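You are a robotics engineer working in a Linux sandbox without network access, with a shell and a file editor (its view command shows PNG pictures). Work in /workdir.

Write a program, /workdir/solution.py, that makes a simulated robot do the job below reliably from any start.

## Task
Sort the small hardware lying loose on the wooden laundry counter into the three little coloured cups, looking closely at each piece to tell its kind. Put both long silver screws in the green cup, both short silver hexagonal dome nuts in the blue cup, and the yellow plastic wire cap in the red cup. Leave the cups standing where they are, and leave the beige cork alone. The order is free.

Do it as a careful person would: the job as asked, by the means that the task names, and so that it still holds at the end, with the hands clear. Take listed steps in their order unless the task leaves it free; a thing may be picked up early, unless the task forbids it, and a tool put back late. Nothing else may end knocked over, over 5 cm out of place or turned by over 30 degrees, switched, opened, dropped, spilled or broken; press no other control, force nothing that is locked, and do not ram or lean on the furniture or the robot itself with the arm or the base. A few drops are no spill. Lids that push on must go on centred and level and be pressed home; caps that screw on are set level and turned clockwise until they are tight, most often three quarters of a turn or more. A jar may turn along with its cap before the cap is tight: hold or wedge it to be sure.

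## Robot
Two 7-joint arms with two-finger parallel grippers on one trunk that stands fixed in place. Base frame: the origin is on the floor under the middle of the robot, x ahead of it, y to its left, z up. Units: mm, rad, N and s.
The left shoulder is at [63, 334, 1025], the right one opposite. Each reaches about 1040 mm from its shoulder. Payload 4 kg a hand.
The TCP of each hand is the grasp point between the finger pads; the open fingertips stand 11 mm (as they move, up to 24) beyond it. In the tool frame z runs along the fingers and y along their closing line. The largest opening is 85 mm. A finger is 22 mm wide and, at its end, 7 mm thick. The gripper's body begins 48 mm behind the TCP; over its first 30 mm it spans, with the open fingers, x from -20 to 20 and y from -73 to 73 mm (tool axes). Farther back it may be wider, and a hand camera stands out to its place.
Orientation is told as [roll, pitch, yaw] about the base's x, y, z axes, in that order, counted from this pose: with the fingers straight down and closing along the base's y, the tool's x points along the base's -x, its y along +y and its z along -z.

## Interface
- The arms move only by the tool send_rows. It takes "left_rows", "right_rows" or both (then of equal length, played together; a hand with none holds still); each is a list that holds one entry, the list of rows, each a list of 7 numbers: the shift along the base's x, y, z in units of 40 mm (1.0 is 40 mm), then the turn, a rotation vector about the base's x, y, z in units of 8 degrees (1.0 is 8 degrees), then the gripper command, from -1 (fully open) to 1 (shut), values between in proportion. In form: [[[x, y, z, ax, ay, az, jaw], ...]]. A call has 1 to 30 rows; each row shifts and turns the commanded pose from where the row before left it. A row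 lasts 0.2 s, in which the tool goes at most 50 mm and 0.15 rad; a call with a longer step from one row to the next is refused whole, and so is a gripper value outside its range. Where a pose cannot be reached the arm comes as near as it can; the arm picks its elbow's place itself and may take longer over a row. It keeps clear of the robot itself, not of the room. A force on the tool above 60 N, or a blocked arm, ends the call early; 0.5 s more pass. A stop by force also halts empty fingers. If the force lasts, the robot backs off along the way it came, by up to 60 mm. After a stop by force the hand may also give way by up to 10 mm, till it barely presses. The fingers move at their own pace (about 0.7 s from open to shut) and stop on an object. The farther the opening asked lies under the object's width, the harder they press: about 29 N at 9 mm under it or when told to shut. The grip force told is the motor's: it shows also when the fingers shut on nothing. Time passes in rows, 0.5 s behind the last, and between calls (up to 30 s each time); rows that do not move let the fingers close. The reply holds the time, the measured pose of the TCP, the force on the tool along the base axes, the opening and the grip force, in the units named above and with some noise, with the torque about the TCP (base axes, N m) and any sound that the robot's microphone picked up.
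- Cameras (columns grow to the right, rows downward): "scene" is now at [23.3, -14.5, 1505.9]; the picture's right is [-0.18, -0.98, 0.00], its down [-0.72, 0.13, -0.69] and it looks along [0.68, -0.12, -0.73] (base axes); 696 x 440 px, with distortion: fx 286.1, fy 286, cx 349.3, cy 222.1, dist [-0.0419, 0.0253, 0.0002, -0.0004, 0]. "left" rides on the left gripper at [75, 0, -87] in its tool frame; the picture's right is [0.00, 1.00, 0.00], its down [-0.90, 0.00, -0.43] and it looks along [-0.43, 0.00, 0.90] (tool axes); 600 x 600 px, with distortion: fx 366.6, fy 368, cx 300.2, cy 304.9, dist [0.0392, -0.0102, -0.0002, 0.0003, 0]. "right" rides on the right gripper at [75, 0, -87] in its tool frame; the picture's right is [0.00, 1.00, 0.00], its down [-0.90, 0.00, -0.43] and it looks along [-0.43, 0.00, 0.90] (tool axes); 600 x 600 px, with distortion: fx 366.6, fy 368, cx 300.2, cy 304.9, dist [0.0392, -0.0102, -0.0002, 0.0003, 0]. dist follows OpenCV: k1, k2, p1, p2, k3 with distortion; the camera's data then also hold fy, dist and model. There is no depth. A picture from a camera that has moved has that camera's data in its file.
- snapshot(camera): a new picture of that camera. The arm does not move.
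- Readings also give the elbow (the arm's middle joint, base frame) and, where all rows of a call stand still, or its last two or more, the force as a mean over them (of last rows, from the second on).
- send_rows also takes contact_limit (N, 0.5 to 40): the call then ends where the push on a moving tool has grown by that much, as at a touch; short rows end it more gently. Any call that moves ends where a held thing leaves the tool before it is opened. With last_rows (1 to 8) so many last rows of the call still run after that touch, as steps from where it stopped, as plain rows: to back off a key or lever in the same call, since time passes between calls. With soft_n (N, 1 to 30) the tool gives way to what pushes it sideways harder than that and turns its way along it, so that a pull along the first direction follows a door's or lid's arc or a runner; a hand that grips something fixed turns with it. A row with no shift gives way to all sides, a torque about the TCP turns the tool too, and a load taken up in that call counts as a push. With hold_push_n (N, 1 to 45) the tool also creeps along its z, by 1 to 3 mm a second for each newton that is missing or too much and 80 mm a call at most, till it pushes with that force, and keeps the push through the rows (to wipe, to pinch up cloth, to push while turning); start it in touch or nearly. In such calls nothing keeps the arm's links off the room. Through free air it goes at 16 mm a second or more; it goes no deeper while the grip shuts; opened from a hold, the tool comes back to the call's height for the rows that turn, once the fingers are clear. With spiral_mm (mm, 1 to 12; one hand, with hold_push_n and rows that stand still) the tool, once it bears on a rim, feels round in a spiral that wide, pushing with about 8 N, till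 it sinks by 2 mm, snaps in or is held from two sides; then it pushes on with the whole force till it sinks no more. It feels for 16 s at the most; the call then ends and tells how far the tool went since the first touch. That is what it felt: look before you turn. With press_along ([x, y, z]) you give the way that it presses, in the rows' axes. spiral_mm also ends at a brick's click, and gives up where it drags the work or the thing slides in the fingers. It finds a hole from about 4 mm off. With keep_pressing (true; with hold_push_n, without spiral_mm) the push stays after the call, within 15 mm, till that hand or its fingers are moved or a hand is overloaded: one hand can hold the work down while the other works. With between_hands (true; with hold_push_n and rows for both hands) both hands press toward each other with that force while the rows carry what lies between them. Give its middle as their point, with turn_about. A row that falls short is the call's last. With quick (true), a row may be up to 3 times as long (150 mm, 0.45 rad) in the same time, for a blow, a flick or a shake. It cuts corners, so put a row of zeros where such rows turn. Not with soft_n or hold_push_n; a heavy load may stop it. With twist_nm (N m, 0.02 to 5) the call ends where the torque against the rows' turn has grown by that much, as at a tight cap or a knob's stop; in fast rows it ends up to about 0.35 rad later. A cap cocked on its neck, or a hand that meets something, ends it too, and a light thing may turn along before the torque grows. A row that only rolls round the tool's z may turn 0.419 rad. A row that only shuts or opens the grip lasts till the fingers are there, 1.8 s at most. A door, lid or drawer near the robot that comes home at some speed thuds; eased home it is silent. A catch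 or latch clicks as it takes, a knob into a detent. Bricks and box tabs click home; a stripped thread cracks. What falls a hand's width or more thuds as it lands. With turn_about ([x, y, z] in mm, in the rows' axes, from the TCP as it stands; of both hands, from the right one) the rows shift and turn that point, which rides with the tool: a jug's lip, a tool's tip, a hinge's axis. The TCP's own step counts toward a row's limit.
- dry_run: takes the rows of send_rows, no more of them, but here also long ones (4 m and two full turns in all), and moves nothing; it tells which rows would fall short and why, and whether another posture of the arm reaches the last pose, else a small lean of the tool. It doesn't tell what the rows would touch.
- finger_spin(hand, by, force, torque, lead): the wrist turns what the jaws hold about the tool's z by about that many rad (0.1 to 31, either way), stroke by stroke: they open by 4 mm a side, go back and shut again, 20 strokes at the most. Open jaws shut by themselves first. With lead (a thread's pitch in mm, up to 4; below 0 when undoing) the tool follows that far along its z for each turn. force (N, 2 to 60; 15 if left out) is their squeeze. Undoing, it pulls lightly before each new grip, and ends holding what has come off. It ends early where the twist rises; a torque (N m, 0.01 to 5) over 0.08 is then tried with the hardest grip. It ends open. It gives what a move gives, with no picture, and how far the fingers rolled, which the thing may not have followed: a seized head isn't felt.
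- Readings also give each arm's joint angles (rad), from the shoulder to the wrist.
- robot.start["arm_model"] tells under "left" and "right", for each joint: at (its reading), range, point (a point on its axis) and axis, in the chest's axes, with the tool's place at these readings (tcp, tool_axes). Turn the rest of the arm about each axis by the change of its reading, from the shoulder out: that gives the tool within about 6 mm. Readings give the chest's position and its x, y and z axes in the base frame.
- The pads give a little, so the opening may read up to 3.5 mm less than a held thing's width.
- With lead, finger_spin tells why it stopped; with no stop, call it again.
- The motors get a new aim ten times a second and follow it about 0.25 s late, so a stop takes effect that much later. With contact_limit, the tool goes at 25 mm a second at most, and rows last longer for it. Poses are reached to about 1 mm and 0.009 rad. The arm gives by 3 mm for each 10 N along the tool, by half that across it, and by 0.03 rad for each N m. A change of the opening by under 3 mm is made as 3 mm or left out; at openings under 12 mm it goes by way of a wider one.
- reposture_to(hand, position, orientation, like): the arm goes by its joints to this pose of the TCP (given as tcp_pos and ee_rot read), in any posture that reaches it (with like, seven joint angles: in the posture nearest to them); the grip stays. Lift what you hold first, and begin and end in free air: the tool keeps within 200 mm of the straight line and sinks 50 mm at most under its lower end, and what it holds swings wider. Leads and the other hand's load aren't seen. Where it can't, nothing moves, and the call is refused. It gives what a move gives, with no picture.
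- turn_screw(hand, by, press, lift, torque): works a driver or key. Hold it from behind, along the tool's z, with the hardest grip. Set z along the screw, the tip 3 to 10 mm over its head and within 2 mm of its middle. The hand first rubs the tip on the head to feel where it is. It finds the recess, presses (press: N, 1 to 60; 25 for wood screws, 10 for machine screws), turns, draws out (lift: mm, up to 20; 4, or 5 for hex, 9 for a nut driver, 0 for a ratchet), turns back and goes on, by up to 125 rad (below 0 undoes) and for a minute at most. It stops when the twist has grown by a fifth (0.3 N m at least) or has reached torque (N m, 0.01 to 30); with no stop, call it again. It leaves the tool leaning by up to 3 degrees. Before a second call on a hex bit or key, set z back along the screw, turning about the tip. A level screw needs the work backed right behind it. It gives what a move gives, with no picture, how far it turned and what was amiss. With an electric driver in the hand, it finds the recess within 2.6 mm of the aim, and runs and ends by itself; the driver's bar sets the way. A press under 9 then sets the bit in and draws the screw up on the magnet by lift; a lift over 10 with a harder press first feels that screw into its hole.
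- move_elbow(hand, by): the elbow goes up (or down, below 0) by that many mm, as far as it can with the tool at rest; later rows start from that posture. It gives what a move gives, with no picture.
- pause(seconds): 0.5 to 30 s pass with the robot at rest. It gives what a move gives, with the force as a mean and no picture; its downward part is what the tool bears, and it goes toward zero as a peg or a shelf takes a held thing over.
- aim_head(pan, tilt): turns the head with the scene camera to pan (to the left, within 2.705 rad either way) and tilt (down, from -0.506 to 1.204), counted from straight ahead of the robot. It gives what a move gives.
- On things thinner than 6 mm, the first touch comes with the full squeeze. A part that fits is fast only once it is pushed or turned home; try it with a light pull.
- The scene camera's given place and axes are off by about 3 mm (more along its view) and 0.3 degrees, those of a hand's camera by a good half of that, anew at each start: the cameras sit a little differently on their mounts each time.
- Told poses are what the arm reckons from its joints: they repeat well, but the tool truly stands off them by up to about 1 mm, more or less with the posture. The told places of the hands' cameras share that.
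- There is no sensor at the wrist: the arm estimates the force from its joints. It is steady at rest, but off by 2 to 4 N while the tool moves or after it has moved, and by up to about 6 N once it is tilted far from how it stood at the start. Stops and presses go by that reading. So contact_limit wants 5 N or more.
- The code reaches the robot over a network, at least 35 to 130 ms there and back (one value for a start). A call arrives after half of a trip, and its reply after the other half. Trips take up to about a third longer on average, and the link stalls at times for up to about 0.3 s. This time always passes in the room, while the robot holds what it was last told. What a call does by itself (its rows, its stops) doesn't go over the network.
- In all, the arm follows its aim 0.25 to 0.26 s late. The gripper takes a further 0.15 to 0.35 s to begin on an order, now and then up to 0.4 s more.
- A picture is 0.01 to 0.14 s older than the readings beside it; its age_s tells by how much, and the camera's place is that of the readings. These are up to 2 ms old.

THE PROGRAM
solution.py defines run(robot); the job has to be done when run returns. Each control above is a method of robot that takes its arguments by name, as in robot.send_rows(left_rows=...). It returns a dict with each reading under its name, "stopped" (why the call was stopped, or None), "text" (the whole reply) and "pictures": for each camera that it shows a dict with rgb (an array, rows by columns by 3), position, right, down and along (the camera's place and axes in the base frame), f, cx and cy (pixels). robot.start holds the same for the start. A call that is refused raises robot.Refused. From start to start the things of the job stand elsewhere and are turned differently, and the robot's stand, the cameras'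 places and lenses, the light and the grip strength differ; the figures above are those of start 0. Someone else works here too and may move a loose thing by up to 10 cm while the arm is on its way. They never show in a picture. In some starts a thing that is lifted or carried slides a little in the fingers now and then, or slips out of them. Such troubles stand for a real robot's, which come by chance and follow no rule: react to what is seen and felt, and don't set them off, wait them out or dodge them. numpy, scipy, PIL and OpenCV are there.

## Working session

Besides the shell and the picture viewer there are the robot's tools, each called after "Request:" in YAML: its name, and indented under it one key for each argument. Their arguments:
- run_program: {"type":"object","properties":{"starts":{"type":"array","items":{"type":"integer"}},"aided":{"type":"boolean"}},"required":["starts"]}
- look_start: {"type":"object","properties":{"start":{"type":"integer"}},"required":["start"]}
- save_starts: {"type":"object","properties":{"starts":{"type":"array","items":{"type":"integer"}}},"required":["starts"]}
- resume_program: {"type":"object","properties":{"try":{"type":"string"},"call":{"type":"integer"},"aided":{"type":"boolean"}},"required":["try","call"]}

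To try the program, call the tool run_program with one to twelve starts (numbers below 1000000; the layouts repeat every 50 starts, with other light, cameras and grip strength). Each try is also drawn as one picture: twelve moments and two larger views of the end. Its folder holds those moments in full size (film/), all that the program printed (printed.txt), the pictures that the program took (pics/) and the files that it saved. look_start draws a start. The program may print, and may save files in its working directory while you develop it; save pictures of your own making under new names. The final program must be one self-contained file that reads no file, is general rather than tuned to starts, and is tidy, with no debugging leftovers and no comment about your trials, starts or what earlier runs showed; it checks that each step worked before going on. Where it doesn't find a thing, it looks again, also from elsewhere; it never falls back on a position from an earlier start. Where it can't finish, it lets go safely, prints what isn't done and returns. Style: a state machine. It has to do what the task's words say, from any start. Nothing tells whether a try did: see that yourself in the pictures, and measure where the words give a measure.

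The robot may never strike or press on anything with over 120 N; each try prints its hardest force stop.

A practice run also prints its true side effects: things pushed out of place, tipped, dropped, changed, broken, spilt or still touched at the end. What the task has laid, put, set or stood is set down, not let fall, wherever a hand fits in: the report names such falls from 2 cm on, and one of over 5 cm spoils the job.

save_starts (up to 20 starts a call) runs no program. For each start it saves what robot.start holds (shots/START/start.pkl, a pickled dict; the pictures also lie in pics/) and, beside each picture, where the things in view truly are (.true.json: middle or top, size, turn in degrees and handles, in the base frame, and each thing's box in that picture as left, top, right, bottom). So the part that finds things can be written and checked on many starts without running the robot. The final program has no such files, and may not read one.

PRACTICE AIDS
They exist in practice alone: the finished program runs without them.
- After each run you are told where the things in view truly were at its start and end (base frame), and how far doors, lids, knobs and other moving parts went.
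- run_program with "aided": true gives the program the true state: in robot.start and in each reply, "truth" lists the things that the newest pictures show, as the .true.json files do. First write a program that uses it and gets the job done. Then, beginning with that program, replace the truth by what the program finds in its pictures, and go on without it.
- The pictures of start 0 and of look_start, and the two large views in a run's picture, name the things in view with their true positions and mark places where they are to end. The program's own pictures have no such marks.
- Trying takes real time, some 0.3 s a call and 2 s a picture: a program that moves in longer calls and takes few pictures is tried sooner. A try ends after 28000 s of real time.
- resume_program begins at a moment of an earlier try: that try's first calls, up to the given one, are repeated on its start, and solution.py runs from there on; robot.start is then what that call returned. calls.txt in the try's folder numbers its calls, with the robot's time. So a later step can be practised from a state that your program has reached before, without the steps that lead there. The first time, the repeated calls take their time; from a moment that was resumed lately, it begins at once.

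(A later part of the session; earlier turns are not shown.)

```bash
cd /workdir && cat src/3_sight.py
```

```text
def morph(mask, operation, radius):
    disc = cv2.getStructuringElement(cv2.MORPH_ELLIPSE, (2 * radius + 1,) * 2)
    return cv2.morphologyEx(np.uint8(mask), operation, disc) > 0


def grown(mask, radius):
    return morph(mask, cv2.MORPH_DILATE, radius)


def blobs(mask, least, most=np.inf):
    """The connected parts of a mask whose number of cells lies in a range, largest first."""
    _, labels, stats, _ = cv2.connectedComponentsWithStats(np.uint8(mask))
    return [labels == n for n in np.argsort(-stats[:, 4]) if n and least <= stats[n, 4] <= most]


def local_median(values):
    return cv2.medianBlur(np.uint8(np.clip(values * 80 + 80.5, 0, 255)), 35) / 80 - 1


class Patch:
    """A picture's colours at a grid of places: tint (log R/G, log G/B), light, and what is in view."""

    def __init__(self, places, layers):
        self.places = places
        self.tint = layers[..., :2] - layers[..., 1:3]
        self.light = layers[..., :3].mean(axis=-1)
        self.visible = np.pad(layers[1:-1, 1:-1, 3] > 0.99, 1)

    def coloured(self, colour):
        warm, yellow = self.tint[..., 0], self.tint[..., 1]
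        return self.visible & {"green": (warm < -0.1) & (yellow > 0.25),
                               "blue": (warm < -0.15) & (yellow < -0.15),
                               "red": (warm > 0.55) & (warm > 2 * yellow),
                               "brown": (warm > 0.1) & (warm < 0.6) & (yellow > 0.3) & (yellow < 0.9)}[colour]

    def against_wood(self):
        """The tint's depth along that of the usual wood (0 is grey, 1 is wood), and its hue across it."""
        brown = self.coloured("brown")
        usual = np.median(self.tint[brown], axis=0) if brown.any() else np.array([0.3, 0.55])
        return self.tint @ usual / (usual @ usual), self.tint @ unit(bearing(usual) + np.pi / 2)


class View:
    """A picture, with the means to read it as seen from above."""

    def __init__(self, picture):
        self.picture = picture
        self.eye = np.array(picture["position"], float)
        self.frame = np.array([picture["right"], picture["down"], picture["along"]])
        logs = np.log(cv2.GaussianBlur(picture["rgb"].astype(np.float32), (0, 0), 0.8) + 10)
        self.layers = np.dstack([logs, np.pad(np.ones_like(logs[1:-1, 1:-1, 0]), 1)])

    def pixels(self, rays):
        """The columns and rows of directions given in the camera's own axes."""
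        lens = self.picture
        k1, k2 = lens["dist"][:2]
        flat = rays[..., :2] / np.maximum(rays[..., 2:], 1e-3)
        square = np.minimum(np.sum(flat ** 2, axis=-1, keepdims=True), 2.5)
        flat = flat * (1 + k1 * square + k2 * square ** 2)
        return np.float32(flat * [lens["f"], lens["fy"]] + [lens["cx"], lens["cy"]])

    def sample(self, pixels):
        return cv2.remap(self.layers, pixels, None, cv2.INTER_LINEAR, borderMode=cv2.BORDER_REPLICATE)

    def patch(self, places, height):
        """What the picture shows at a grid of places that lie this high over the counter."""
        rays = (places - self.eye[:2]) @ self.frame.T[:2] + (TOP + height - self.eye[2]) * self.frame[:, 2]
        return Patch(places, self.sample(self.pixels(rays)))

    def lifted(self, xy, height, new_height):
        """The place at a new height that lies on the same ray."""
        drop = self.eye[2] - TOP
        return self.eye[:2] + (xy - self.eye[:2]) * (drop - new_height) / (drop - height)


def counter_corners(view):
    """The front right and back left corners of the wooden top, from the head's camera."""
    patch = view.patch(grid((200, -900), (1300, 600), 4), 0)
    depth, hue = patch.against_wood()
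    parts = blobs(morph(patch.visible & (depth > 0.72) & (np.abs(hue) < 0.25), cv2.MORPH_OPEN, 6), 15000)
    if not parts:
        raise Hindered("the counter is not in view")
    x = patch.places[parts[0].sum(axis=1) > 25, 0, 0]
    y = patch.places[0, parts[0].sum(axis=0) > 25, 1]
    front = view.lifted(np.array([x[0], 0]), 0, -TOP_THICKNESS)[0]      # the front face is wood too
    return np.array([front, y[0]]), np.array([x[-1], y[-1]])


def finger_skew(view, opening):
    """How far a hand's camera sits off its told place, judged by where the fingertips appear."""
    half = opening / 2
    edges = [((10.5, half + y, -2.7), (0, -1)) for y in np.linspace(1, 6, 8)]
    edges += [((x, half, -2.7), (-1, 0)) for x in np.linspace(10, -10, 12)]
    edges += [((10.5, half + 7, z), (1, 0)) for z in np.linspace(-3, -10, 4)]
    skews = grid((-5, -5), (5, 5), 0.2).reshape(-1, 2)
    contrast = np.zeros(len(skews))
    for (point, outward), side in product(edges, (1, -1)):
        ray = (np.array(point) * [1, side, 1] - LENS) @ LENS_AXES.T
        pixels = view.pixels(ray + np.pad(skews, ((0, 0), (0, 1))))[None]
        step = np.float32(outward) * np.float32([1.5 * side, 1.5])
        contrast += (view.sample(pixels + step) - view.sample(pixels - step))[0, :, 0]
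    return skews[np.argmax(contrast)]


class HandView(View):
    """A picture from a hand's camera, mapped to 1 mm cells, and the things on the counter that it shows."""
    LEVEL = 4.0     # the map's height over the counter

    def __init__(self, picture, opening, skew, room):
        super().__init__(picture)
        self.eye -= skew @ self.frame[:2]
        self.layers[grown(self.fingers(opening, skew), 6), 3] = 0
        low = np.clip(self.eye[:2] - 280, room.low - 25, room.high - 25)
        high = np.clip(self.eye[:2] + 280, room.low + 25, room.high + 25)
        self.map = self.patch(grid(low, high, 1), self.LEVEL)
        self.top = self.counter(room)
        self.painted = np.any([self.map.coloured(colour) for colour in CUPS], axis=0)
        depth, hue = self.map.against_wood()
        self.grey = 1 - depth / np.maximum(local_median(np.where(self.painted, 1, depth)), 0.4)
        self.yellow = hue - np.clip(local_median(np.where(self.painted, 0, hue)), -0.1, 0.1)
        self.wood = self.top & (hue > -0.25) & (hue < 0.17) & (depth > 0.4) & (depth < 2.2) & (self.grey < 0.25)
        self.bare = morph(self.wood & (np.abs(hue) < 0.11) & (depth > 0.64) & (depth < 1.7), cv2.MORPH_OPEN, 3)
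        self.cups = [cup for cup in map(self.cup, CUPS) if cup]
        self.things = self.cups + self.pieces() + self.corks()

    def fingers(self, opening, skew):
        """The pixels that the hand itself covers."""
        half = opening / 2
        tip = np.interp(opening, (35, WIDE), (-2, -15))
        pad = [*product((-11, 11), (half, half + 7), (tip, tip - 38))]
        link = [*product((-11, 10), (half + 4, half + 13), (tip - 13, tip - 42))]
        lever = [*product((-14, 16), (half + 2, half + 20), (tip - 38,)),
                 *product((-14, 16), (min(half, 12), 66), (-74,))]
        palm = [*product((-20, 16), (0, 70), (-71, -79))]
        covered = np.zeros(self.layers.shape[:2], np.uint8)
        for part, side in product((pad, link, lever, palm), (1, -1)):
            rays = (np.array(part) * [1, side, 1] - LENS) @ LENS_AXES.T + np.r_[skew, 0]
            cv2.fillConvexPoly(covered, cv2.convexHull(np.int32(self.pixels(rays).round())), 1)
        return covered > 0

    def counter(self, room):
        """The cells that show the counter's top, with its front edge taken from this picture."""
        x, y = np.moveaxis(self.map.places, -1, 0)
        between = self.map.visible & (y > room.low[1] + 5) & (y < room.high[1] - 5)
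        steps = np.clip(np.gradient(self.map.tint.sum(axis=-1), axis=0), -0.1, 0.1)
        steps = np.sum(steps * between, axis=1) * (np.abs(x[:, 0] - room.low[0]) < 20)
        front = x[np.argmax(steps), 0] if steps.max() > 1.5 else room.low[0] - 5
        return between & (x > front + 2)

    def read(self, mask, places):
        """A mask of this view's cells, looked up at a grid of places."""
        index = np.float32(places - self.map.places[0, 0])[..., ::-1].copy()
        return cv2.remap(np.uint8(mask), index, None, cv2.INTER_NEAREST) > 0

    def shows_bare(self, xy):
        return self.read(self.wood, grid(xy - 5, xy + 5, 1)).all()

    def nearest(self, name, xy, within):
        near = [thing for thing in self.things if thing.name == name and norm(thing.xy - xy) < within]
        return min(near, key=lambda thing: norm(thing.xy - xy), default=None)

    def shows(self, cup):
        """Whether a cup still covers the place where it stood."""
        ring = cup.xy + (CUP_RADIUS - 6) * unit(np.linspace(0, 2 * np.pi, 90))[None]
        return self.read(self.wood, self.lifted(ring, CUP_HEIGHT, self.LEVEL)).mean() < 0.08

    def cup(self, colour):
        """The cup of this colour, fitted to its outline; the quality is the share of that seen."""
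        best = None
        for blob in blobs(self.map.coloured(colour), 500)[:3]:
            xy = self.lifted(self.map.places[blob].mean(axis=0), self.LEVEL, CUP_HEIGHT)
            patch = self.patch(grid(xy - 75, xy + 75, 0.5), CUP_HEIGHT)
            shape = morph(patch.coloured(colour), cv2.MORPH_CLOSE, 2)
            outlines, _ = cv2.findContours(np.uint8(shape), cv2.RETR_EXTERNAL, cv2.CHAIN_APPROX_NONE)
            if not outlines:
                continue
            outline = max(outlines, key=cv2.contourArea)
            hull = cv2.fillConvexPoly(np.uint8(shape) * 0, cv2.convexHull(outline), 1) > 0
            columns, rows = outline[::3, 0].T
            edge = patch.places[rows, columns][(grown(~hull, 4) & ~grown(~patch.visible, 3))[rows, columns]]
            if len(edge) < 30:
                continue
            for span, step, slack in ((30, 2, 3), (3, 0.25, 0.8)):
                tries = grid(xy - span, xy + span, step).reshape(-1, 1, 2)
                off = self.off_cup(edge, tries)
                off -= np.clip(np.median(off, axis=1, keepdims=True), -2, 0.5)      # blur shifts the edge
                chosen = np.argmin(np.minimum(np.abs(off), slack).sum(axis=1))
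                xy, fits = tries[chosen, 0], np.abs(off[chosen]) < 1.2
            share = len(np.unique(np.floor(bearing(edge[fits] - xy) / np.pi * 18))) / 36
            inside = patch.visible & (norm(patch.places - xy) < CUP_RADIUS)
            if (fits.mean() > 0.6 and shape[inside].sum() > 0.4 * inside.sum()
                    and share > (best.quality if best else 0.23)):
                best = Thing(colour, xy, quality=share)
        return best

    def off_cup(self, places, xy):
        """How far places at rim height lie outside the outline of a cup that stands at xy."""
        drop = self.eye[2] - TOP
        heights = np.linspace(0, CUP_HEIGHT, 5)
        radii = np.linspace(CUP_FOOT, CUP_RADIUS, 5) * (drop - CUP_HEIGHT) / (drop - heights)
        return np.min([norm(places - self.lifted(xy, height, CUP_HEIGHT)) - radius
                       for height, radius in zip(heights, radii)], axis=0)

    def contents(self, cup):
        """The area in square mm that things inside a cup take up, and its middle."""
        patch = self.patch(grid(cup.xy - 24, cup.xy + 24, 0.5), 12)
        inside = patch.visible & (norm(patch.places - cup.xy) < 24)
        lining = inside & patch.coloured(cup.name)
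        if not lining.any():
            raise Hindered(f"the inside of the {cup.name} cup is not in view")
        own = np.median(patch.tint[lining], axis=0)
        other = (patch.tint @ own / (own @ own) < 0.55) & (patch.light > np.median(patch.light[lining]) + 0.15)
        taken = patch.places[morph(inside & other, cv2.MORPH_OPEN, 1)]
        return Contents(len(taken) / 4, taken.mean(axis=0) - cup.xy if len(taken) else np.zeros(2))

    def pieces(self):
        """The hardware that lies loose and in full view, with wood around it."""
        hidden, walls = ~self.map.visible, np.zeros_like(self.top)
        rims = self.lifted(self.map.places, self.LEVEL, CUP_HEIGHT)
        for cup in self.cups:
            near = norm(rims - cup.xy) < 2 * CUP_RADIUS
            walls[near] |= self.off_cup(rims[near], cup.xy) < 2.5
            hidden = hidden | (norm(rims - cup.xy) < CUP_RADIUS + 1)
        ground = self.top & ~hidden & ~grown(self.painted, 1)
        metal = ground & (self.grey > 0.2) & (np.abs(self.yellow) < 0.2)
        plastic = ground & (self.yellow > 0.13)
        found = []
        for mask, tell in ((metal, self.screw_or_nut), (plastic, self.cap)):
            for blob in blobs(morph(morph(mask, cv2.MORPH_CLOSE, 1), cv2.MORPH_OPEN, 1), 55, 900):
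                around = grown(blob, 12) & ~grown(blob, 2) & ground & ~walls
                wood = around & self.wood
                if (wood.sum() > max(0.8 * around.sum(), 250) and not hidden[grown(blob, 1)].any()
                        and np.sum(grown(blob, 6) & self.painted & ~walls) < 8
                        and np.percentile(self.map.light[blob], 90) > np.median(self.map.light[wood]) - 0.5):
                    found.append(tell(blob))
        return [piece for piece in found if piece]

    def spread(self, blob, height):
        """The middle, long direction, length and width of a blob that lies at this height."""
        places = self.lifted(self.map.places[blob], self.LEVEL, height)
        axis = bearing(np.linalg.eigh(np.cov(places.T))[1][:, 1])
        sides = np.array([unit(axis), unit(axis + np.pi / 2)])
        low, high = np.percentile(places @ sides.T, (1.5, 98.5), axis=0)
        return (low + high) / 2 @ sides, axis, *(high - low + 1)

    def screw_or_nut(self, blob):
        """Tells a long, thin screw from a short nut with facets, and finds the nut's flats."""
        if np.percentile(self.grey[blob], 75) < 0.4:
            return None
        xy, axis, length, width = self.spread(blob, 4)
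        if 29 < length < 46 and 3.5 < width < 10:
            along, across = ((self.map.places[blob] - xy) @ unit(axis + np.array([0, np.pi / 2])).T).T
            bend = np.polyfit(along / 18, across, 2)[0]
            return Thing("screw", xy, axis, np.pi) if abs(bend) < 1.8 else None
        xy, _, length, width = self.spread(blob, 9)
        patch = self.patch(grid(xy - 12, xy + 12, 0.3), 8)
        radius = norm(patch.places - xy)
        if length > 23 or width < max(7.5, length / 2) or patch.light[radius < 6.5].std() < 0.08:
            return None
        slopes = [np.gradient(layer) for layer in (patch.light, 2 * patch.tint.sum(axis=-1))]
        slopes = np.concatenate([(x + 1j * y)[np.abs(radius - 8.7) < 2] for x, y in slopes])
        flats = np.sum(np.abs(slopes) ** 1.5 * np.exp(6j * np.angle(slopes)))
        return Thing("nut", xy, np.angle(flats) / 6 + np.pi / 2, np.pi / 3)

    def cap(self, blob):
        """The wire cap; if it looks long it may be lying, and is to be gripped across."""
        xy, axis, length, width = self.spread(blob, 8)
        if 9 < width < 19 and length < 36 and np.percentile(self.yellow[blob], 75) > 0.2:
            return Thing("cap", xy, axis, np.pi * (length > 1.35 * width))
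        return None

    def corks(self):
        """The cork, if in view: as brown as the counter, but with a light, sharp, round top."""
        patch = self.patch(self.map.places, CORK_HEIGHT)
        x, y = np.gradient(patch.light - cv2.GaussianBlur(patch.light, (0, 0), 2))
        slopes = (x + 1j * y) / np.sqrt(x ** 2 + y ** 2 + 0.03 ** 2)
        offsets = grid((-12, -12), (12, 12), 1)
        ring = np.exp(-(norm(offsets) - CORK_RADIUS) ** 2 / 0.8)
        ring = -ring / ring.sum() * np.exp(1j * bearing(offsets))
        score = cv2.filter2D(slopes.real, -1, ring.real) + cv2.filter2D(slopes.imag, -1, ring.imag)
        depth, hue = patch.against_wood()
        score *= morph(patch.visible & (np.abs(hue) < 0.15) & (depth > 0.55), cv2.MORPH_ERODE, 10)
        best = np.unravel_index(np.argmax(score), score.shape)
        return [Thing("cork", patch.places[best], quality=score[best])] if score[best] > 0.47 else []
```

```bash
cd /workdir && cat src/4_room.py src/5_job.py
```

```text
class Room:
    """What is known of the counter: its edges, the things on it and the space that they take."""
    CELL = 2.0

    def __init__(self, low, high):
        self.low, self.high = low, high     # corners of the top: front right, back left
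        self.cells = grid(low - 150, high + 150, self.CELL)
        self.seen = np.zeros(self.cells.shape[:2], bool)
        self.bare = np.zeros(self.cells.shape[:2], bool)
        self.things = []

    def named(self, *names):
        return [thing for thing in self.things if thing.name in names]

    def cup(self, colour):
        return next(iter(self.named(colour)), None)

    def inset(self, xy):
        """How far places lie inside the counter's edges."""
        return np.minimum(xy - self.low, self.high - xy).min(axis=-1)

    def off_cabinet(self, xy):
        return norm(np.maximum(xy - self.low - CABINET, 0))

    def absorb(self, view):
        """Brings up to date what is believed about the part of the counter that a view shows."""
        self.things = [old for old in self.things if old.name == "cork" or not view.shows_bare(old.xy)]
        for new in view.things:
            if new.name in CUPS:
                same = self.named(new.name)
                if same and new.quality < same[0].quality and not 6 < norm(new.xy - same[0].xy) < 150:
                    continue
            else:
                rivals = self.named(*KINDS) if new.name in KINDS else self.named(new.name)
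                same = [old for old in rivals if norm(old.xy - new.xy) < 12 and old not in view.things]
            self.things = [old for old in self.things if old not in same] + [new]
        self.seen |= view.read(view.top, self.cells)
        self.bare |= view.read(view.bare, self.cells)

    def off(self, thing):
        """How far each cell lies from a piece or the cork."""
        kind = KINDS.get(thing.name)
        radius, half = (kind.width / 2, (kind.length - kind.width) / 2) if kind else (CORK_FOOT, 0)
        offset = self.cells - thing.xy
        along = np.clip(offset @ unit(thing.axis), -half, half)
        return norm(offset - along[..., None] * unit(thing.axis)) - radius

    def obstacles(self, without):
        """Layers of obstacles other than the cups: their height, and each cell's distance from them."""
        clutter = self.seen & ~self.bare & (self.inset(self.cells) > 10)
        for cup in self.named(*CUPS):
            clutter &= norm(self.cells - cup.xy) > CUP_RADIUS + 6
        small = self.named(*KINDS, "cork")
        for thing in small:
            clutter &= self.off(thing) > 6
        tall = morph(clutter & grown(morph(clutter, cv2.MORPH_OPEN, 7), 15), cv2.MORPH_CLOSE, 12)
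        low = morph(clutter, cv2.MORPH_OPEN, 1)
        for thing in small:
            if thing is not without:
                low |= self.off(thing) < 0
        y = self.cells[..., 1]
        sides = (y < self.low[1] - SIDE_GAP) | (y > self.high[1] + SIDE_GAP)
        return [(height, self.CELL * np.minimum(cv2.distanceTransform(np.uint8(~mask), cv2.DIST_L2, 5), 500))
                for height, mask in ((LOW, low), (TALL, tall), (SIDE_HEIGHT, sides))]


def hand_balls(opening):
    """Balls (x, y, z from the fingertips, and radius) that cover the hand and its cameras."""
    half = opening / 2
    side = [(7, half + 3, -4, 5), (-7, half + 3, -4, 5), (5, half + 6, -16, 8), (-5, half + 6, -16, 8),
            (0, half + 7, -32, 13), (0, half + 10, -52, 17), (0, half / 2 + 28, -74, 20),
            (0, half / 4 + 43, -98, 20), (0, 48, -118, 20), (62, 25, -175, 26)]
    middle = [(0, 0, -125, 40), (0, 0, -170, 46), (0, 0, -220, 46), (0, 0, -270, 46),
              (0, 0, -WRIST, 55), (78, 0, -124, 25)]
    return np.array(side + [(x, -y, z, r) for x, y, z, r in side] + middle, float)


def finger_corners(opening):
    """Outer corners of the fingers' ends, from the fingertips."""
    ups = (0, 4, 8, 11, 15, 19, 24, 33, 44)
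    outs = opening / 2 + np.interp(ups, (0, 11, 22, 33, 44), (7, 13, 13, 14, 18))
    return np.array([(x, side * out, -up) for up, out in zip(ups, outs) for x in (-11, 11) for side in (-1, 1)])


def cheapest(poses, cost):
    return poses[np.argmin(cost)], cost.min()


class Planner:
    """Chooses a hand's poses by cost: within reach, clear of obstacles, leaning no more than needed."""
    IMPOSSIBLE = 1000.0

    def __init__(self, room, hand, without=None):
        self.room, self.hand = room, hand
        self.layers = room.obstacles(without)
        self.cups = [cup for cup in room.named(*CUPS) if cup is not without]

    def outward(self, xy):
        return bearing(xy - SHOULDER[self.hand][:2])

    def clearance(self, poses, opening):
        """The least gap between the hand at each pose and the obstacles."""
        balls = hand_balls(opening)
        centres = carried(poses, balls[:, :3])
        places, heights = centres[..., :2], centres[..., 2] - TOP
        index = np.rint((places - self.room.cells[0, 0]) / Room.CELL).astype(int)
        rows, columns = np.moveaxis(np.clip(index, 0, np.array(self.room.seen.shape) - 1), -1, 0)
        gaps = [(distance[rows, columns], heights - height) for height, distance in self.layers]
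        gaps.append((self.room.high[0] - SHELF_DEPTH - places[..., 0], SHELF_HEIGHT - heights))
        gaps.append((self.room.off_cabinet(places), CABINET_HEIGHT - heights))
        walls = np.interp(heights, (0, CUP_HEIGHT), (CUP_FOOT + 2, CUP_RADIUS + 1))
        gaps += [(norm(places - cup.xy) - walls, heights - CUP_HEIGHT) for cup in self.cups]
        return (np.min([np.hypot(*np.maximum(gap, 0)) for gap in gaps], axis=0) - balls[:, 3]).min(axis=-1)

    def cost(self, poses, opening):
        """What speaks against each pose, for the arm and for the things around."""
        wrists = poses[..., :3] - WRIST * axes(poses)[..., 2]
        outward = self.outward(poses[..., :2])
        twist = np.abs(poses[..., 3] - outward)
        inward = -np.sum(poses[..., 4:] * unit(outward), axis=-1)
        other = PARKED["left" if self.hand == "right" else "right"]
        apart = np.minimum(norm(poses[..., :2] - other[:2]), norm(wrists[..., :2] - other[:2]))
        barred = (norm(wrists - SHOULDER[self.hand]) > REACH) | (twist > 2.1) | (inward > 0.2) | (apart < 250)
        arm = np.linspace(SHOULDER[self.hand][:2], wrists[..., :2], 10)[4:]
        gap = np.minimum(self.clearance(poses, opening), self.room.off_cabinet(arm).min(axis=0) - FOREARM)
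        return self.IMPOSSIBLE * barred + excess(16, gap, 6) + excess(3, gap, 1) + 0.2 * twist ** 2

    def view(self, xy, aside):
        """A pose that has a place well in the picture, from above it or so far aside; and its cost."""
        pitch, roll, back = combinations(np.arange(0, 0.81, 0.05), np.arange(-0.4, 0.41, 0.1),
                                         np.arange(0, 241, 15))
        zero = np.zeros(len(pitch))
        poses = np.c_[zero, zero, zero + TOP + TRAVEL, zero, pitch, roll]
        eye = np.clip(xy + aside, self.room.low + 20, self.room.high)
        poses[:, :2] = eye - back[:, None] * unit(self.outward(eye)) - carried(poses, LENS[None])[:, 0, :2]
        rays = ((np.r_[xy, TOP] - carried(poses, LENS[None])) @ axes(poses) @ LENS_AXES.T)[:, 0]
        slant = np.abs(rays[:, :2] / rays[:, 2:] + [0, 0.15])
        return cheapest(poses, self.cost(poses, WIDE) + excess(slant, [0.45, 0.3], 0.1).sum(axis=1)
                        + 8 * (pitch - 0.25) ** 2 + 12 * roll ** 2 + back / 30)

    def raised(self, pose, opening):
        """A pose at travel height from which a straight line leads down to this one."""
        back, side = combinations(np.arange(0, 151, 10), np.arange(-60, 61, 20))
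        outward = self.outward(pose[:2])
        poses = np.tile(pose, (len(back), 1))
        poses[:, :2] += side[:, None] * unit(outward + np.pi / 2) - back[:, None] * unit(outward)
        poses[:, 2] = max(pose[2], TOP + TRAVEL)
        ways = np.linspace(pose, poses, 6)[1:]
        return cheapest(poses, self.cost(ways, opening).sum(axis=0) + np.hypot(back, side) / 50)[0]

    def grasp(self, piece, bias, failed):
        """The pose in which the fingers touch the counter on both sides of a piece; and its cost.

        The middle of the fingers should come to stand past the piece by the bias. Headings that
        have failed before are avoided.
        """
        kind = KINDS[piece.name]
        outward = self.outward(piece.xy)
        headings = outward + wrap(piece.axis - outward + np.arange(0, 6.28, piece.period or np.pi / 9))
        heading, pitch, roll, past = combinations(headings[np.abs(headings - outward) < 2.1],
                                                  np.arange(-10, 11) * 0.06, np.arange(-6, 7) * 0.05,
                                                  np.arange(-3, 4) * 2.0)
        lean = pitch[:, None] * unit(heading) + roll[:, None] * unit(heading + np.pi / 2)
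        poses = np.c_[piece.xy + past[:, None] * unit(heading), np.zeros(len(heading)), heading, lean]
        poses = at_height(poses, finger_corners(kind.opening)[:4], 0)
        under = 11 * np.abs(pitch) - past * pitch       # the gap that a leaning finger leaves at the piece
        cost = (self.cost(poses, kind.opening) + self.cost(withdrawn(poses, CARRY), kind.opening)
                + (pitch / 0.25) ** 2 + (roll / kind.roll) ** 2 + (roll / kind.roll / 1.5) ** 4
                + (under / 2.5) ** 2 + ((past - bias) / 6) ** 2)
        return cheapest(poses, cost + sum(4.0 * (np.abs(wrap(heading - old)) < 0.4) for old in failed))

    def release(self, cup, kind, load, opening, contents):
        """The deepest pose that keeps the fingers and their load off a cup's wall; and its cost."""
        outward = self.outward(cup.xy)
        turn, lean, ahead = combinations(np.arange(-6, 7) * np.pi / 12, np.arange(0, 0.86, 0.04),
                                         np.arange(-9, 13, 1.5))
        poses = np.c_[cup.xy + ahead[:, None] * unit(outward), np.zeros(len(turn)),
                      outward + turn, lean[:, None] * unit(outward)]
        points = np.r_[load, finger_corners(opening)]
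        places = carried(poses, points)
        wall = CUP_FLOOR + (norm(places[..., :2] - cup.xy) - CUP_ROOM) / CUP_FLARE
        taken = contents.area > TRACE
        lowest = np.clip(wall, CUP_FLOOR + taken * kind.height + 1.5, CUP_HEIGHT + 3)
        poses[:, 2] = TOP + (lowest - places[..., 2]).max(axis=1)
        middle = carried(poses, load).mean(axis=1) - np.r_[cup.xy, TOP + CUP_FLOOR]
        crowded = excess(kind.spacing / (2 - taken), norm(middle[:, :2] - taken * contents.middle), 5)
        cost = (self.cost(poses, opening) + self.cost(at_height(poses, points, CARRY), opening)
                + (middle[:, 2] / 10) ** 2 + excess(middle[:, 2], 17, 2) + excess(norm(middle[:, :2]), 5, 3)
                + (lean / 0.45) ** 2 + (lean / 0.6) ** 4 + crowded)
        return cheapest(poses, cost)

    def rest(self, gripped, opening):
        """A pose like the one of a grip, at a free place on the counter that both hands reach."""
        middle = np.array([self.room.low[0] + 130, 0])
        x, y, turn = combinations(np.arange(-70, 151, 20), np.arange(-200, 201, 20), np.arange(-4, 5) * 0.3)
        lean = norm(gripped[4:]) * unit(bearing(gripped[4:]) + turn)
        poses = np.c_[middle + np.c_[x, y], np.full(len(x), gripped[2]), gripped[3] + turn, lean]
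        roomy = excess(35, self.clearance(poses, opening), 10)
        return cheapest(poses, self.cost(poses, opening) + roomy + np.hypot(x, y) / 50 + np.abs(turn))[0]

    def route(self, start, goal, opening, shun):
        """Waypoints for a low carry that keeps from the counter's edge and passes beside the things to shun."""
        part, side, turned, up = combinations((0.25, 0.5, 0.75), np.arange(-160, 161, 20),
                                              (0, 0.25, 0.5, 0.75, 1), (0, TRAVEL - CARRY))
        vias = start + (goal - start) * np.c_[part, part, part, turned, part, part]
        vias[:, :3] += np.c_[side[:, None] * unit(bearing(goal[:2] - start[:2]) + np.pi / 2), up]
        ways = np.r_[np.linspace(start, vias, 16)[1:], np.linspace(vias, goal, 16)[:-1]]
        cost = self.cost(ways, opening)
        cost = cost.max(axis=0) + cost.mean(axis=0) + excess(70, self.room.inset(ways[..., :2]), 15).mean(axis=0)
        for thing in shun:
            room = 35 + (CUP_RADIUS if thing.name in CUPS else CORK_FOOT)
            cost += excess(room, norm(ways[..., :2] - thing.xy).min(axis=0), 15)
        return cheapest(vias, cost + np.abs(side) / 60 + np.abs(turned - part) + up / 8)[0], goal


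class State(Enum):
    PREPARE = auto()
    SURVEY = auto()
    CHOOSE = auto()
    SEARCH = auto()
    INSPECT_CUP = auto()
    INSPECT_PIECE = auto()
    APPROACH = auto()
    GRASP = auto()
    CARRY = auto()
    RELEASE = auto()
    CONFIRM = auto()
    SET_DOWN = auto()
    RECOVER = auto()
    FINISH = auto()


class Sorter:
    """The state machine. Each state is the method of its name, which returns the next state."""
    TRIES_PER_PLACE, TRIES, CARRIES, TROUBLES = 5, 30, 4, 30

    def __init__(self, robot):
        self.robot = robot
        self.arms = Arms(robot)
        self.skews = {hand: [] for hand in HANDS}
        self.room = None
        self.unseen = []        # places still to be surveyed
        self.lookouts = []      # places to look at, and from how far aside, while something is missing
        self.tried = []         # places where a piece was gone for
        self.failed = []        # grasp poses that did not end with the piece in the fingers
        self.sorted = {name: 0 for name in KINDS}
        self.troubles = 0
        self.hand = None        # the hand that is over the counter
        self.piece = None       # the piece in work
        self.contents = None    # of its cup, before it goes in
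        self.goal = None        # the planned pose of its grasp or release
        self.gripped = None     # the pose in which it was gripped, while it is carried
        self.carries = 0
        self.let_go = False     # whether it was let go inside its cup

    def run(self):
        state = State.PREPARE
        while state is not State.FINISH:
            try:
                state = getattr(self, state.name.lower())()
            except (Hindered, self.robot.Refused) as trouble:
                print(f"{state.name.lower()}: {trouble}")
                self.troubles += 1
                state = State.RECOVER if self.troubles < self.TROUBLES else State.FINISH
        self.finish()

    # Moving and looking.

    def rise(self):
        """Takes the working hand up to travel height, with its fingers as they are."""
        pose = self.arms.pose(self.hand)
        if pose[2] < TOP + TRAVEL - 5:
            clear = withdrawn(pose, max(TOP + CARRY - pose[2], 0))
            self.arms.move(self.hand, clear, Planner(self.room, self.hand).raised(clear, self.arms.asked[self.hand]))

    def park(self):
        if self.hand:
            self.rise()
< truncated 68 characters >E[self.hand]], 42))
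            self.arms.fold(self.hand)
            self.hand = None

    def travel(self, hand, pose, opening):
        """Brings a hand to a high pose over the counter, with the other one parked."""
        if hand == self.hand:
            self.rise()
            self.arms.move(hand, pose, opening=opening)
        else:
            self.park()
            self.hand = hand
            self.arms.move(hand, GATE[hand], pose, opening=opening)

    def glance(self, calibrate=False):
        """Takes a picture with the working hand and notes what it shows."""
        picture = self.robot.snapshot(camera=self.hand)["pictures"][self.hand]
        opening, skews = self.arms.opening(self.hand), self.skews[self.hand]
        if calibrate:
            skews.append(finger_skew(View(picture), opening))
        view = HandView(picture, opening, np.median(skews or [np.zeros(2)], axis=0), self.room)
        self.room.absorb(view)
        return view

    def look(self, xy, aside=(0, 0), hand=None):
        """Looks down on a place, with the hand that suits; the given or the working one is preferred."""
        plans = {each: Planner(self.room, each).view(xy, aside) for each in HANDS}
        hand = min(HANDS, key=lambda each: plans[each][1] - 10 * (each == hand) - 1.5 * (each == self.hand))
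        if plans[hand][1] > Planner.IMPOSSIBLE:
            raise Hindered(f"no camera reaches over {xy.round()}")
        self.travel(hand, plans[hand][0], WIDE)
        return self.glance()

    def sweep(self, depths, columns):
        """Places across the counter from right to left, at these depths behind its front edge."""
        ys = np.linspace(self.room.low[1] + 220, self.room.high[1] - 130, columns)
        return [np.array([self.room.low[0] + depth, y])
                for n, y in enumerate(ys) for depth in depths[::(-1) ** n]]

    def plan_search(self, *places):
        """Lines up views of these places from above and all round, and then of the whole counter."""
        places = [*places, *(cup.xy for cup in self.room.named(*CUPS))]
        around = [(xy, 150 * unit(angle)) for xy in places for angle in np.pi / 4 + np.arange(4) * np.pi / 2]
        whole = [(xy, (0, 0)) for xy in self.sweep((40, 210, 400), 5)]
        self.lookouts = [(xy, (0, 0)) for xy in places[:1]] + around[:4] + whole + around[4:]

    # The piece in work.

    @property
    def kind(self):
        return KINDS[self.piece.name]

    def earlier_tries(self, piece):
        return sum(norm(place - piece.xy) < 15 for place in self.tried)

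    def underside(self, pose):
        """The outline of the piece's underside, in the frame of the hand that grips it at this pose."""
        ring = unit(np.arange(8) * np.pi / 4) * [self.kind.length / 2, self.kind.width / 2]
        ring = self.piece.xy + ring @ unit(self.piece.axis + np.array([0, np.pi / 2]))
        return (np.c_[ring, np.full(8, TOP)] - pose[:3]) @ axes(pose)

    def plan_release(self, hand, gripped, opening):
        cup = self.room.cup(self.kind.cup)
        if cup is None:
            return None, np.inf
        return Planner(self.room, hand, cup).release(cup, self.kind, self.underside(gripped), opening, self.contents)

    def plan_grasp(self):
        """The hand and pose that serve best to take the piece and bring it to its cup."""
        bias = self.kind.spacing / 2 * (-1) ** self.sorted[self.piece.name]
        failed = [pose[3] for pose in self.failed if norm(pose[:2] - self.piece.xy) < 20]
        plans = []
        for hand in HANDS:
            pose, cost = Planner(self.room, hand, self.piece).grasp(self.piece, bias, failed)
            if cost < Planner.IMPOSSIBLE:
                onward = self.plan_release(hand, pose, loosened(self.kind.width - 2))[1]
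                plans.append((cost + min(onward, HANDOVER) + 0.5 * (hand != self.hand), hand, pose))
                print("   plan", self.piece.name, hand, pose.round(2), round(cost, 1), round(onward, 1))  # DEV
        if not plans:
            raise Hindered(f"the {self.piece.name} is out of reach")
        return min(plans, key=lambda plan: plan[0])[1:]

    def holding(self):
        return self.gripped is not None and self.arms.opening(self.hand) > EMPTY

    def check_hold(self):
        if not self.holding():
            raise Hindered(f"the {self.piece.name} slipped out")

    def carry_to(self, goal, opening):
        """Takes the piece low over the counter, past the other cups and the cork, to above a pose."""
        points = np.r_[self.underside(self.gripped), finger_corners(opening)]
        here = self.arms.pose(self.hand)
        start, hover = at_height([here, goal], points, CARRY)
        shun = [thing for thing in self.room.named(*CUPS, "cork") if thing.name != self.kind.cup]
        self.arms.move(self.hand, start, *Planner(self.room, self.hand).route(start, hover, opening, shun), step=30)
        self.check_hold()

    def lay_down(self):
        """Lowers the piece till it touches what is under it, and lets go."""
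        here = self.arms.pose(self.hand)
        self.arms.feel(self.hand, shifted(here, z=self.gripped[2] - here[2] - 3), 4)
        self.arms.grip(self.hand, loosened(self.arms.opening(self.hand)))
        self.gripped = None

    # The states.

    def prepare(self):
        """Parks both hands, with their cameras ahead, and finds the counter."""
        for hand in HANDS[::(-1) ** self.troubles]:
            self.arms.fold(hand)
        self.robot.aim_head(pan=-0.15 + 0.3 * np.sin(2 * self.troubles), tilt=0.72)
        self.room = Room(*counter_corners(View(self.robot.snapshot(camera="scene")["pictures"]["scene"])))
        self.unseen = self.sweep((90, 320), 4)
        self.plan_search()
        return State.SURVEY

    def survey(self):
        """Looks over the whole of the counter that is within reach."""
        while self.unseen:
            self.look(self.unseen.pop(0))
        self.plan_search()
        return State.CHOOSE

    def choose(self):
        """Picks the next loose piece, from left to right; searches on if there is none but should be."""
        loose = [piece for piece in self.room.named(*KINDS)
                 if self.room.cup(KINDS[piece.name].cup) and self.earlier_tries(piece) < self.TRIES_PER_PLACE]
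        if loose and len(self.tried) < self.TRIES:
            self.piece = min(loose, key=lambda piece: 1000 * self.earlier_tries(piece) - piece.xy[1])
            self.tried.append(self.piece.xy)
            return State.INSPECT_CUP
        return State.SEARCH if self.undone() and self.lookouts and len(self.tried) < self.TRIES else State.FINISH

    def search(self):
        self.look(*self.lookouts.pop(0))
        return State.CHOOSE

    def inspect_cup(self):
        """Checks where the piece's cup stands and what it holds so far."""
        self.contents = Contents(0, np.zeros(2))
        hand, _ = self.plan_grasp()
        known = self.room.cup(self.kind.cup)
        view = self.look(known.xy, hand=hand)
        cup = view.nearest(known.name, known.xy, 40)
        if cup is None:
            self.room.things = [thing for thing in self.room.things if thing is not known]
            self.plan_search(known.xy)
            return State.CHOOSE
        self.contents = view.contents(cup)
        print("   contents", self.contents)  # DEV
        return State.INSPECT_PIECE

    def inspect_piece(self):
        """Looks at the piece from above, past a cup's rim if need be, to tell its kind and how it lies."""
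        again = self.earlier_tries(self.piece) - 1
        aside = 50 * min(again, 1) * unit(2.1 * again)
        for cup in self.room.named(*CUPS):
            away = self.piece.xy - cup.xy
            aside = aside + np.clip(10 * (54 - norm(away)), 0, 150) * unit(bearing(away))
        known = self.piece
        seen = self.look(known.xy, aside, self.hand).nearest(known.name, known.xy, 20)
        if seen is None:
            self.room.things = [thing for thing in self.room.things if thing is not known]
            self.plan_search(known.xy)
            return State.CHOOSE
        self.piece = seen
        return State.APPROACH

    def approach(self):
        """Hovers over the piece, checks that it is still there and takes its place from close by."""
        hand, self.goal = self.plan_grasp()
        hover = withdrawn(self.goal, CARRY)
        self.travel(hand, Planner(self.room, hand).raised(hover, self.kind.opening), self.kind.opening)
        self.arms.move(hand, hover, contact_limit=12)
        seen = self.glance(calibrate=True).nearest(self.piece.name, self.piece.xy, 8)
        if self.room.cup(self.kind.cup) is None:
            self.plan_search(self.piece.xy)
            return State.CHOOSE
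        if seen is None and self.piece in self.room.things:
            return State.GRASP
        if seen is None or (seen.name == "screw" and abs(wrap(seen.axis - self.piece.axis, np.pi)) > 0.2):
            self.plan_search(self.piece.xy)
            return State.CHOOSE
        print("   refine", (seen.xy - self.piece.xy).round(1), self.skews[hand][-1].round(1))  # DEV
        self.goal[:2] += seen.xy - self.piece.xy
        self.piece = seen
        return State.GRASP

    def grasp(self):
        """Touches the counter on both sides of the piece, shuts the fingers and lifts."""
        hand, kind = self.hand, self.kind
        self.failed.append(self.goal)
        self.arms.move(hand, withdrawn(self.goal, CARRY - 6), withdrawn(self.goal, LOW + 3))
        if self.arms.feel(hand, withdrawn(self.goal, 4), 5):
            raise Hindered(f"the fingers met something beside the {self.piece.name}")
        self.arms.feel(hand, shifted(self.goal, z=-8), 1.5)
        print("   touch", (self.arms.pose(hand) - self.goal).round(2))  # DEV
        pose = shifted(self.arms.pose(hand), z=max(kind.tip_gap - (self.goal[2] - TOP), 0.6))
        self.arms.move(hand, pose)
        if not kind.held[0] < self.arms.grip(hand, 0) < kind.held[1]:
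            self.arms.grip(hand, kind.opening)
            self.plan_search(self.piece.xy)
            raise Hindered(f"the fingers missed the {self.piece.name}")
        self.failed.pop()
        self.room.things.remove(self.piece)
        self.gripped, self.carries, self.let_go = pose, 0, False
        self.arms.move(hand, withdrawn(pose, CARRY), step=15)
        self.check_hold()
        return State.CARRY

    def carry(self):
        """Carries the piece to its cup, and checks where the cup stands now."""
        self.carries += 1
        opening = loosened(self.arms.opening(self.hand))
        self.goal, cost = self.plan_release(self.hand, self.gripped, opening)
        if cost > HANDOVER or self.carries > self.CARRIES:
            return State.SET_DOWN
        known = self.room.cup(self.kind.cup)
        self.carry_to(self.goal, opening)
        seen = self.glance().nearest(known.name, known.xy, 6)
        if seen is None:
            self.plan_search(known.xy)
            return State.CARRY
        print("   cup", (seen.xy - known.xy).round(1), round(seen.quality, 2), "cost", round(cost, 1))  # DEV
        self.goal[:2] += seen.xy - known.xy
        return State.RELEASE

    def release(self):
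        """Sets the piece down inside the cup and lifts the fingers out."""
        hand, cup = self.hand, self.room.cup(self.kind.cup)
        hover = np.r_[self.goal[:2], self.arms.pose(hand)[2], self.goal[3:]]
        self.arms.move(hand, hover)
        self.arms.feel(hand, self.goal, 5)
        self.check_hold()
        print("   release", self.goal.round(2), (self.arms.pose(hand) - self.goal).round(2), "load", (carried(self.arms.pose(hand), self.underside(self.gripped)).mean(axis=0) - np.r_[cup.xy, TOP + 4]).round(1))  # DEV
        if self.arms.pose(hand)[2] > self.goal[2] + 8 or not self.glance().shows(cup):
            self.arms.move(hand, hover, step=12)
            return State.CARRY
        width = self.arms.opening(hand)
        self.arms.grip(hand, loosened(width))
        self.gripped, self.let_go = None, True
        self.arms.move(hand, hover, step=12)
        if not self.glance().nearest(cup.name, cup.xy, 10):     # the cup may hang on the fingers
            self.arms.feel(hand, shifted(self.goal, z=3), 5)
            self.arms.grip(hand, max(width + 1, 12))
            self.arms.move(hand, hover, step=12)
        return State.CONFIRM

    def confirm(self):
        """Looks into the cup to see that the piece lies in it."""
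        known = self.room.cup(self.kind.cup)
        if known is None:
            return State.CHOOSE
        loose = len(self.room.named(self.piece.name))
        view = self.look(known.xy, hand=self.hand)
        cup = view.nearest(known.name, known.xy, 120)
        area = view.contents(cup).area if cup else 0
        print("   area", area, "before", self.contents.area)  # DEV
        covered = self.let_go and area > TRACE and len(self.room.named(self.piece.name)) <= loose
        if area > self.contents.area + TRACE or covered:
            self.sorted[self.piece.name] += 1
        elif self.let_go:
            self.plan_search(known.xy)
        return State.CHOOSE

    def set_down(self):
        """Puts the piece on a free place that both hands reach, to be taken anew."""
        opening = loosened(self.arms.opening(self.hand))
        rest = Planner(self.room, self.hand).rest(self.gripped, self.kind.opening)
        self.carry_to(rest, opening)
        self.lay_down()
        self.look(rest[:2], hand=self.hand)
        return State.CHOOSE

    def recover(self):
        """Goes on from wherever a step was hindered."""
        if self.room is None:
            return State.PREPARE
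        if self.holding():
            if self.carries <= self.CARRIES:
                return State.CARRY
            self.lay_down()
        if self.gripped is not None:
            self.gripped = None
            place = self.arms.pose(self.hand)[:2]
            self.plan_search(place)
            loose = len(self.room.named(self.piece.name))
            self.look(place, hand=self.hand)
            return State.CHOOSE if len(self.room.named(self.piece.name)) > loose else State.CONFIRM
        self.park()
        return State.SURVEY if self.unseen else State.CHOOSE

    def undone(self):
        """What is not yet in its cup."""
        return [f"{kind.count - self.sorted[name]} of {kind.count} {name}(s) not in the {kind.cup} cup"
                for name, kind in KINDS.items() if self.sorted[name] < kind.count]

    def finish(self):
        """Lets go of what is still held, takes the hand away and tells how the job stands."""
        try:
            if self.holding():
                self.lay_down()
            self.park()
        except (Hindered, self.robot.Refused) as trouble:
            print(f"The {self.hand} hand could not be parked: {trouble}")
        print("Not done: " + "; ".join(self.undone()) if self.undone() else "All five pieces are in their cups.")


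def run(robot):
    Sorter(robot).run()
```

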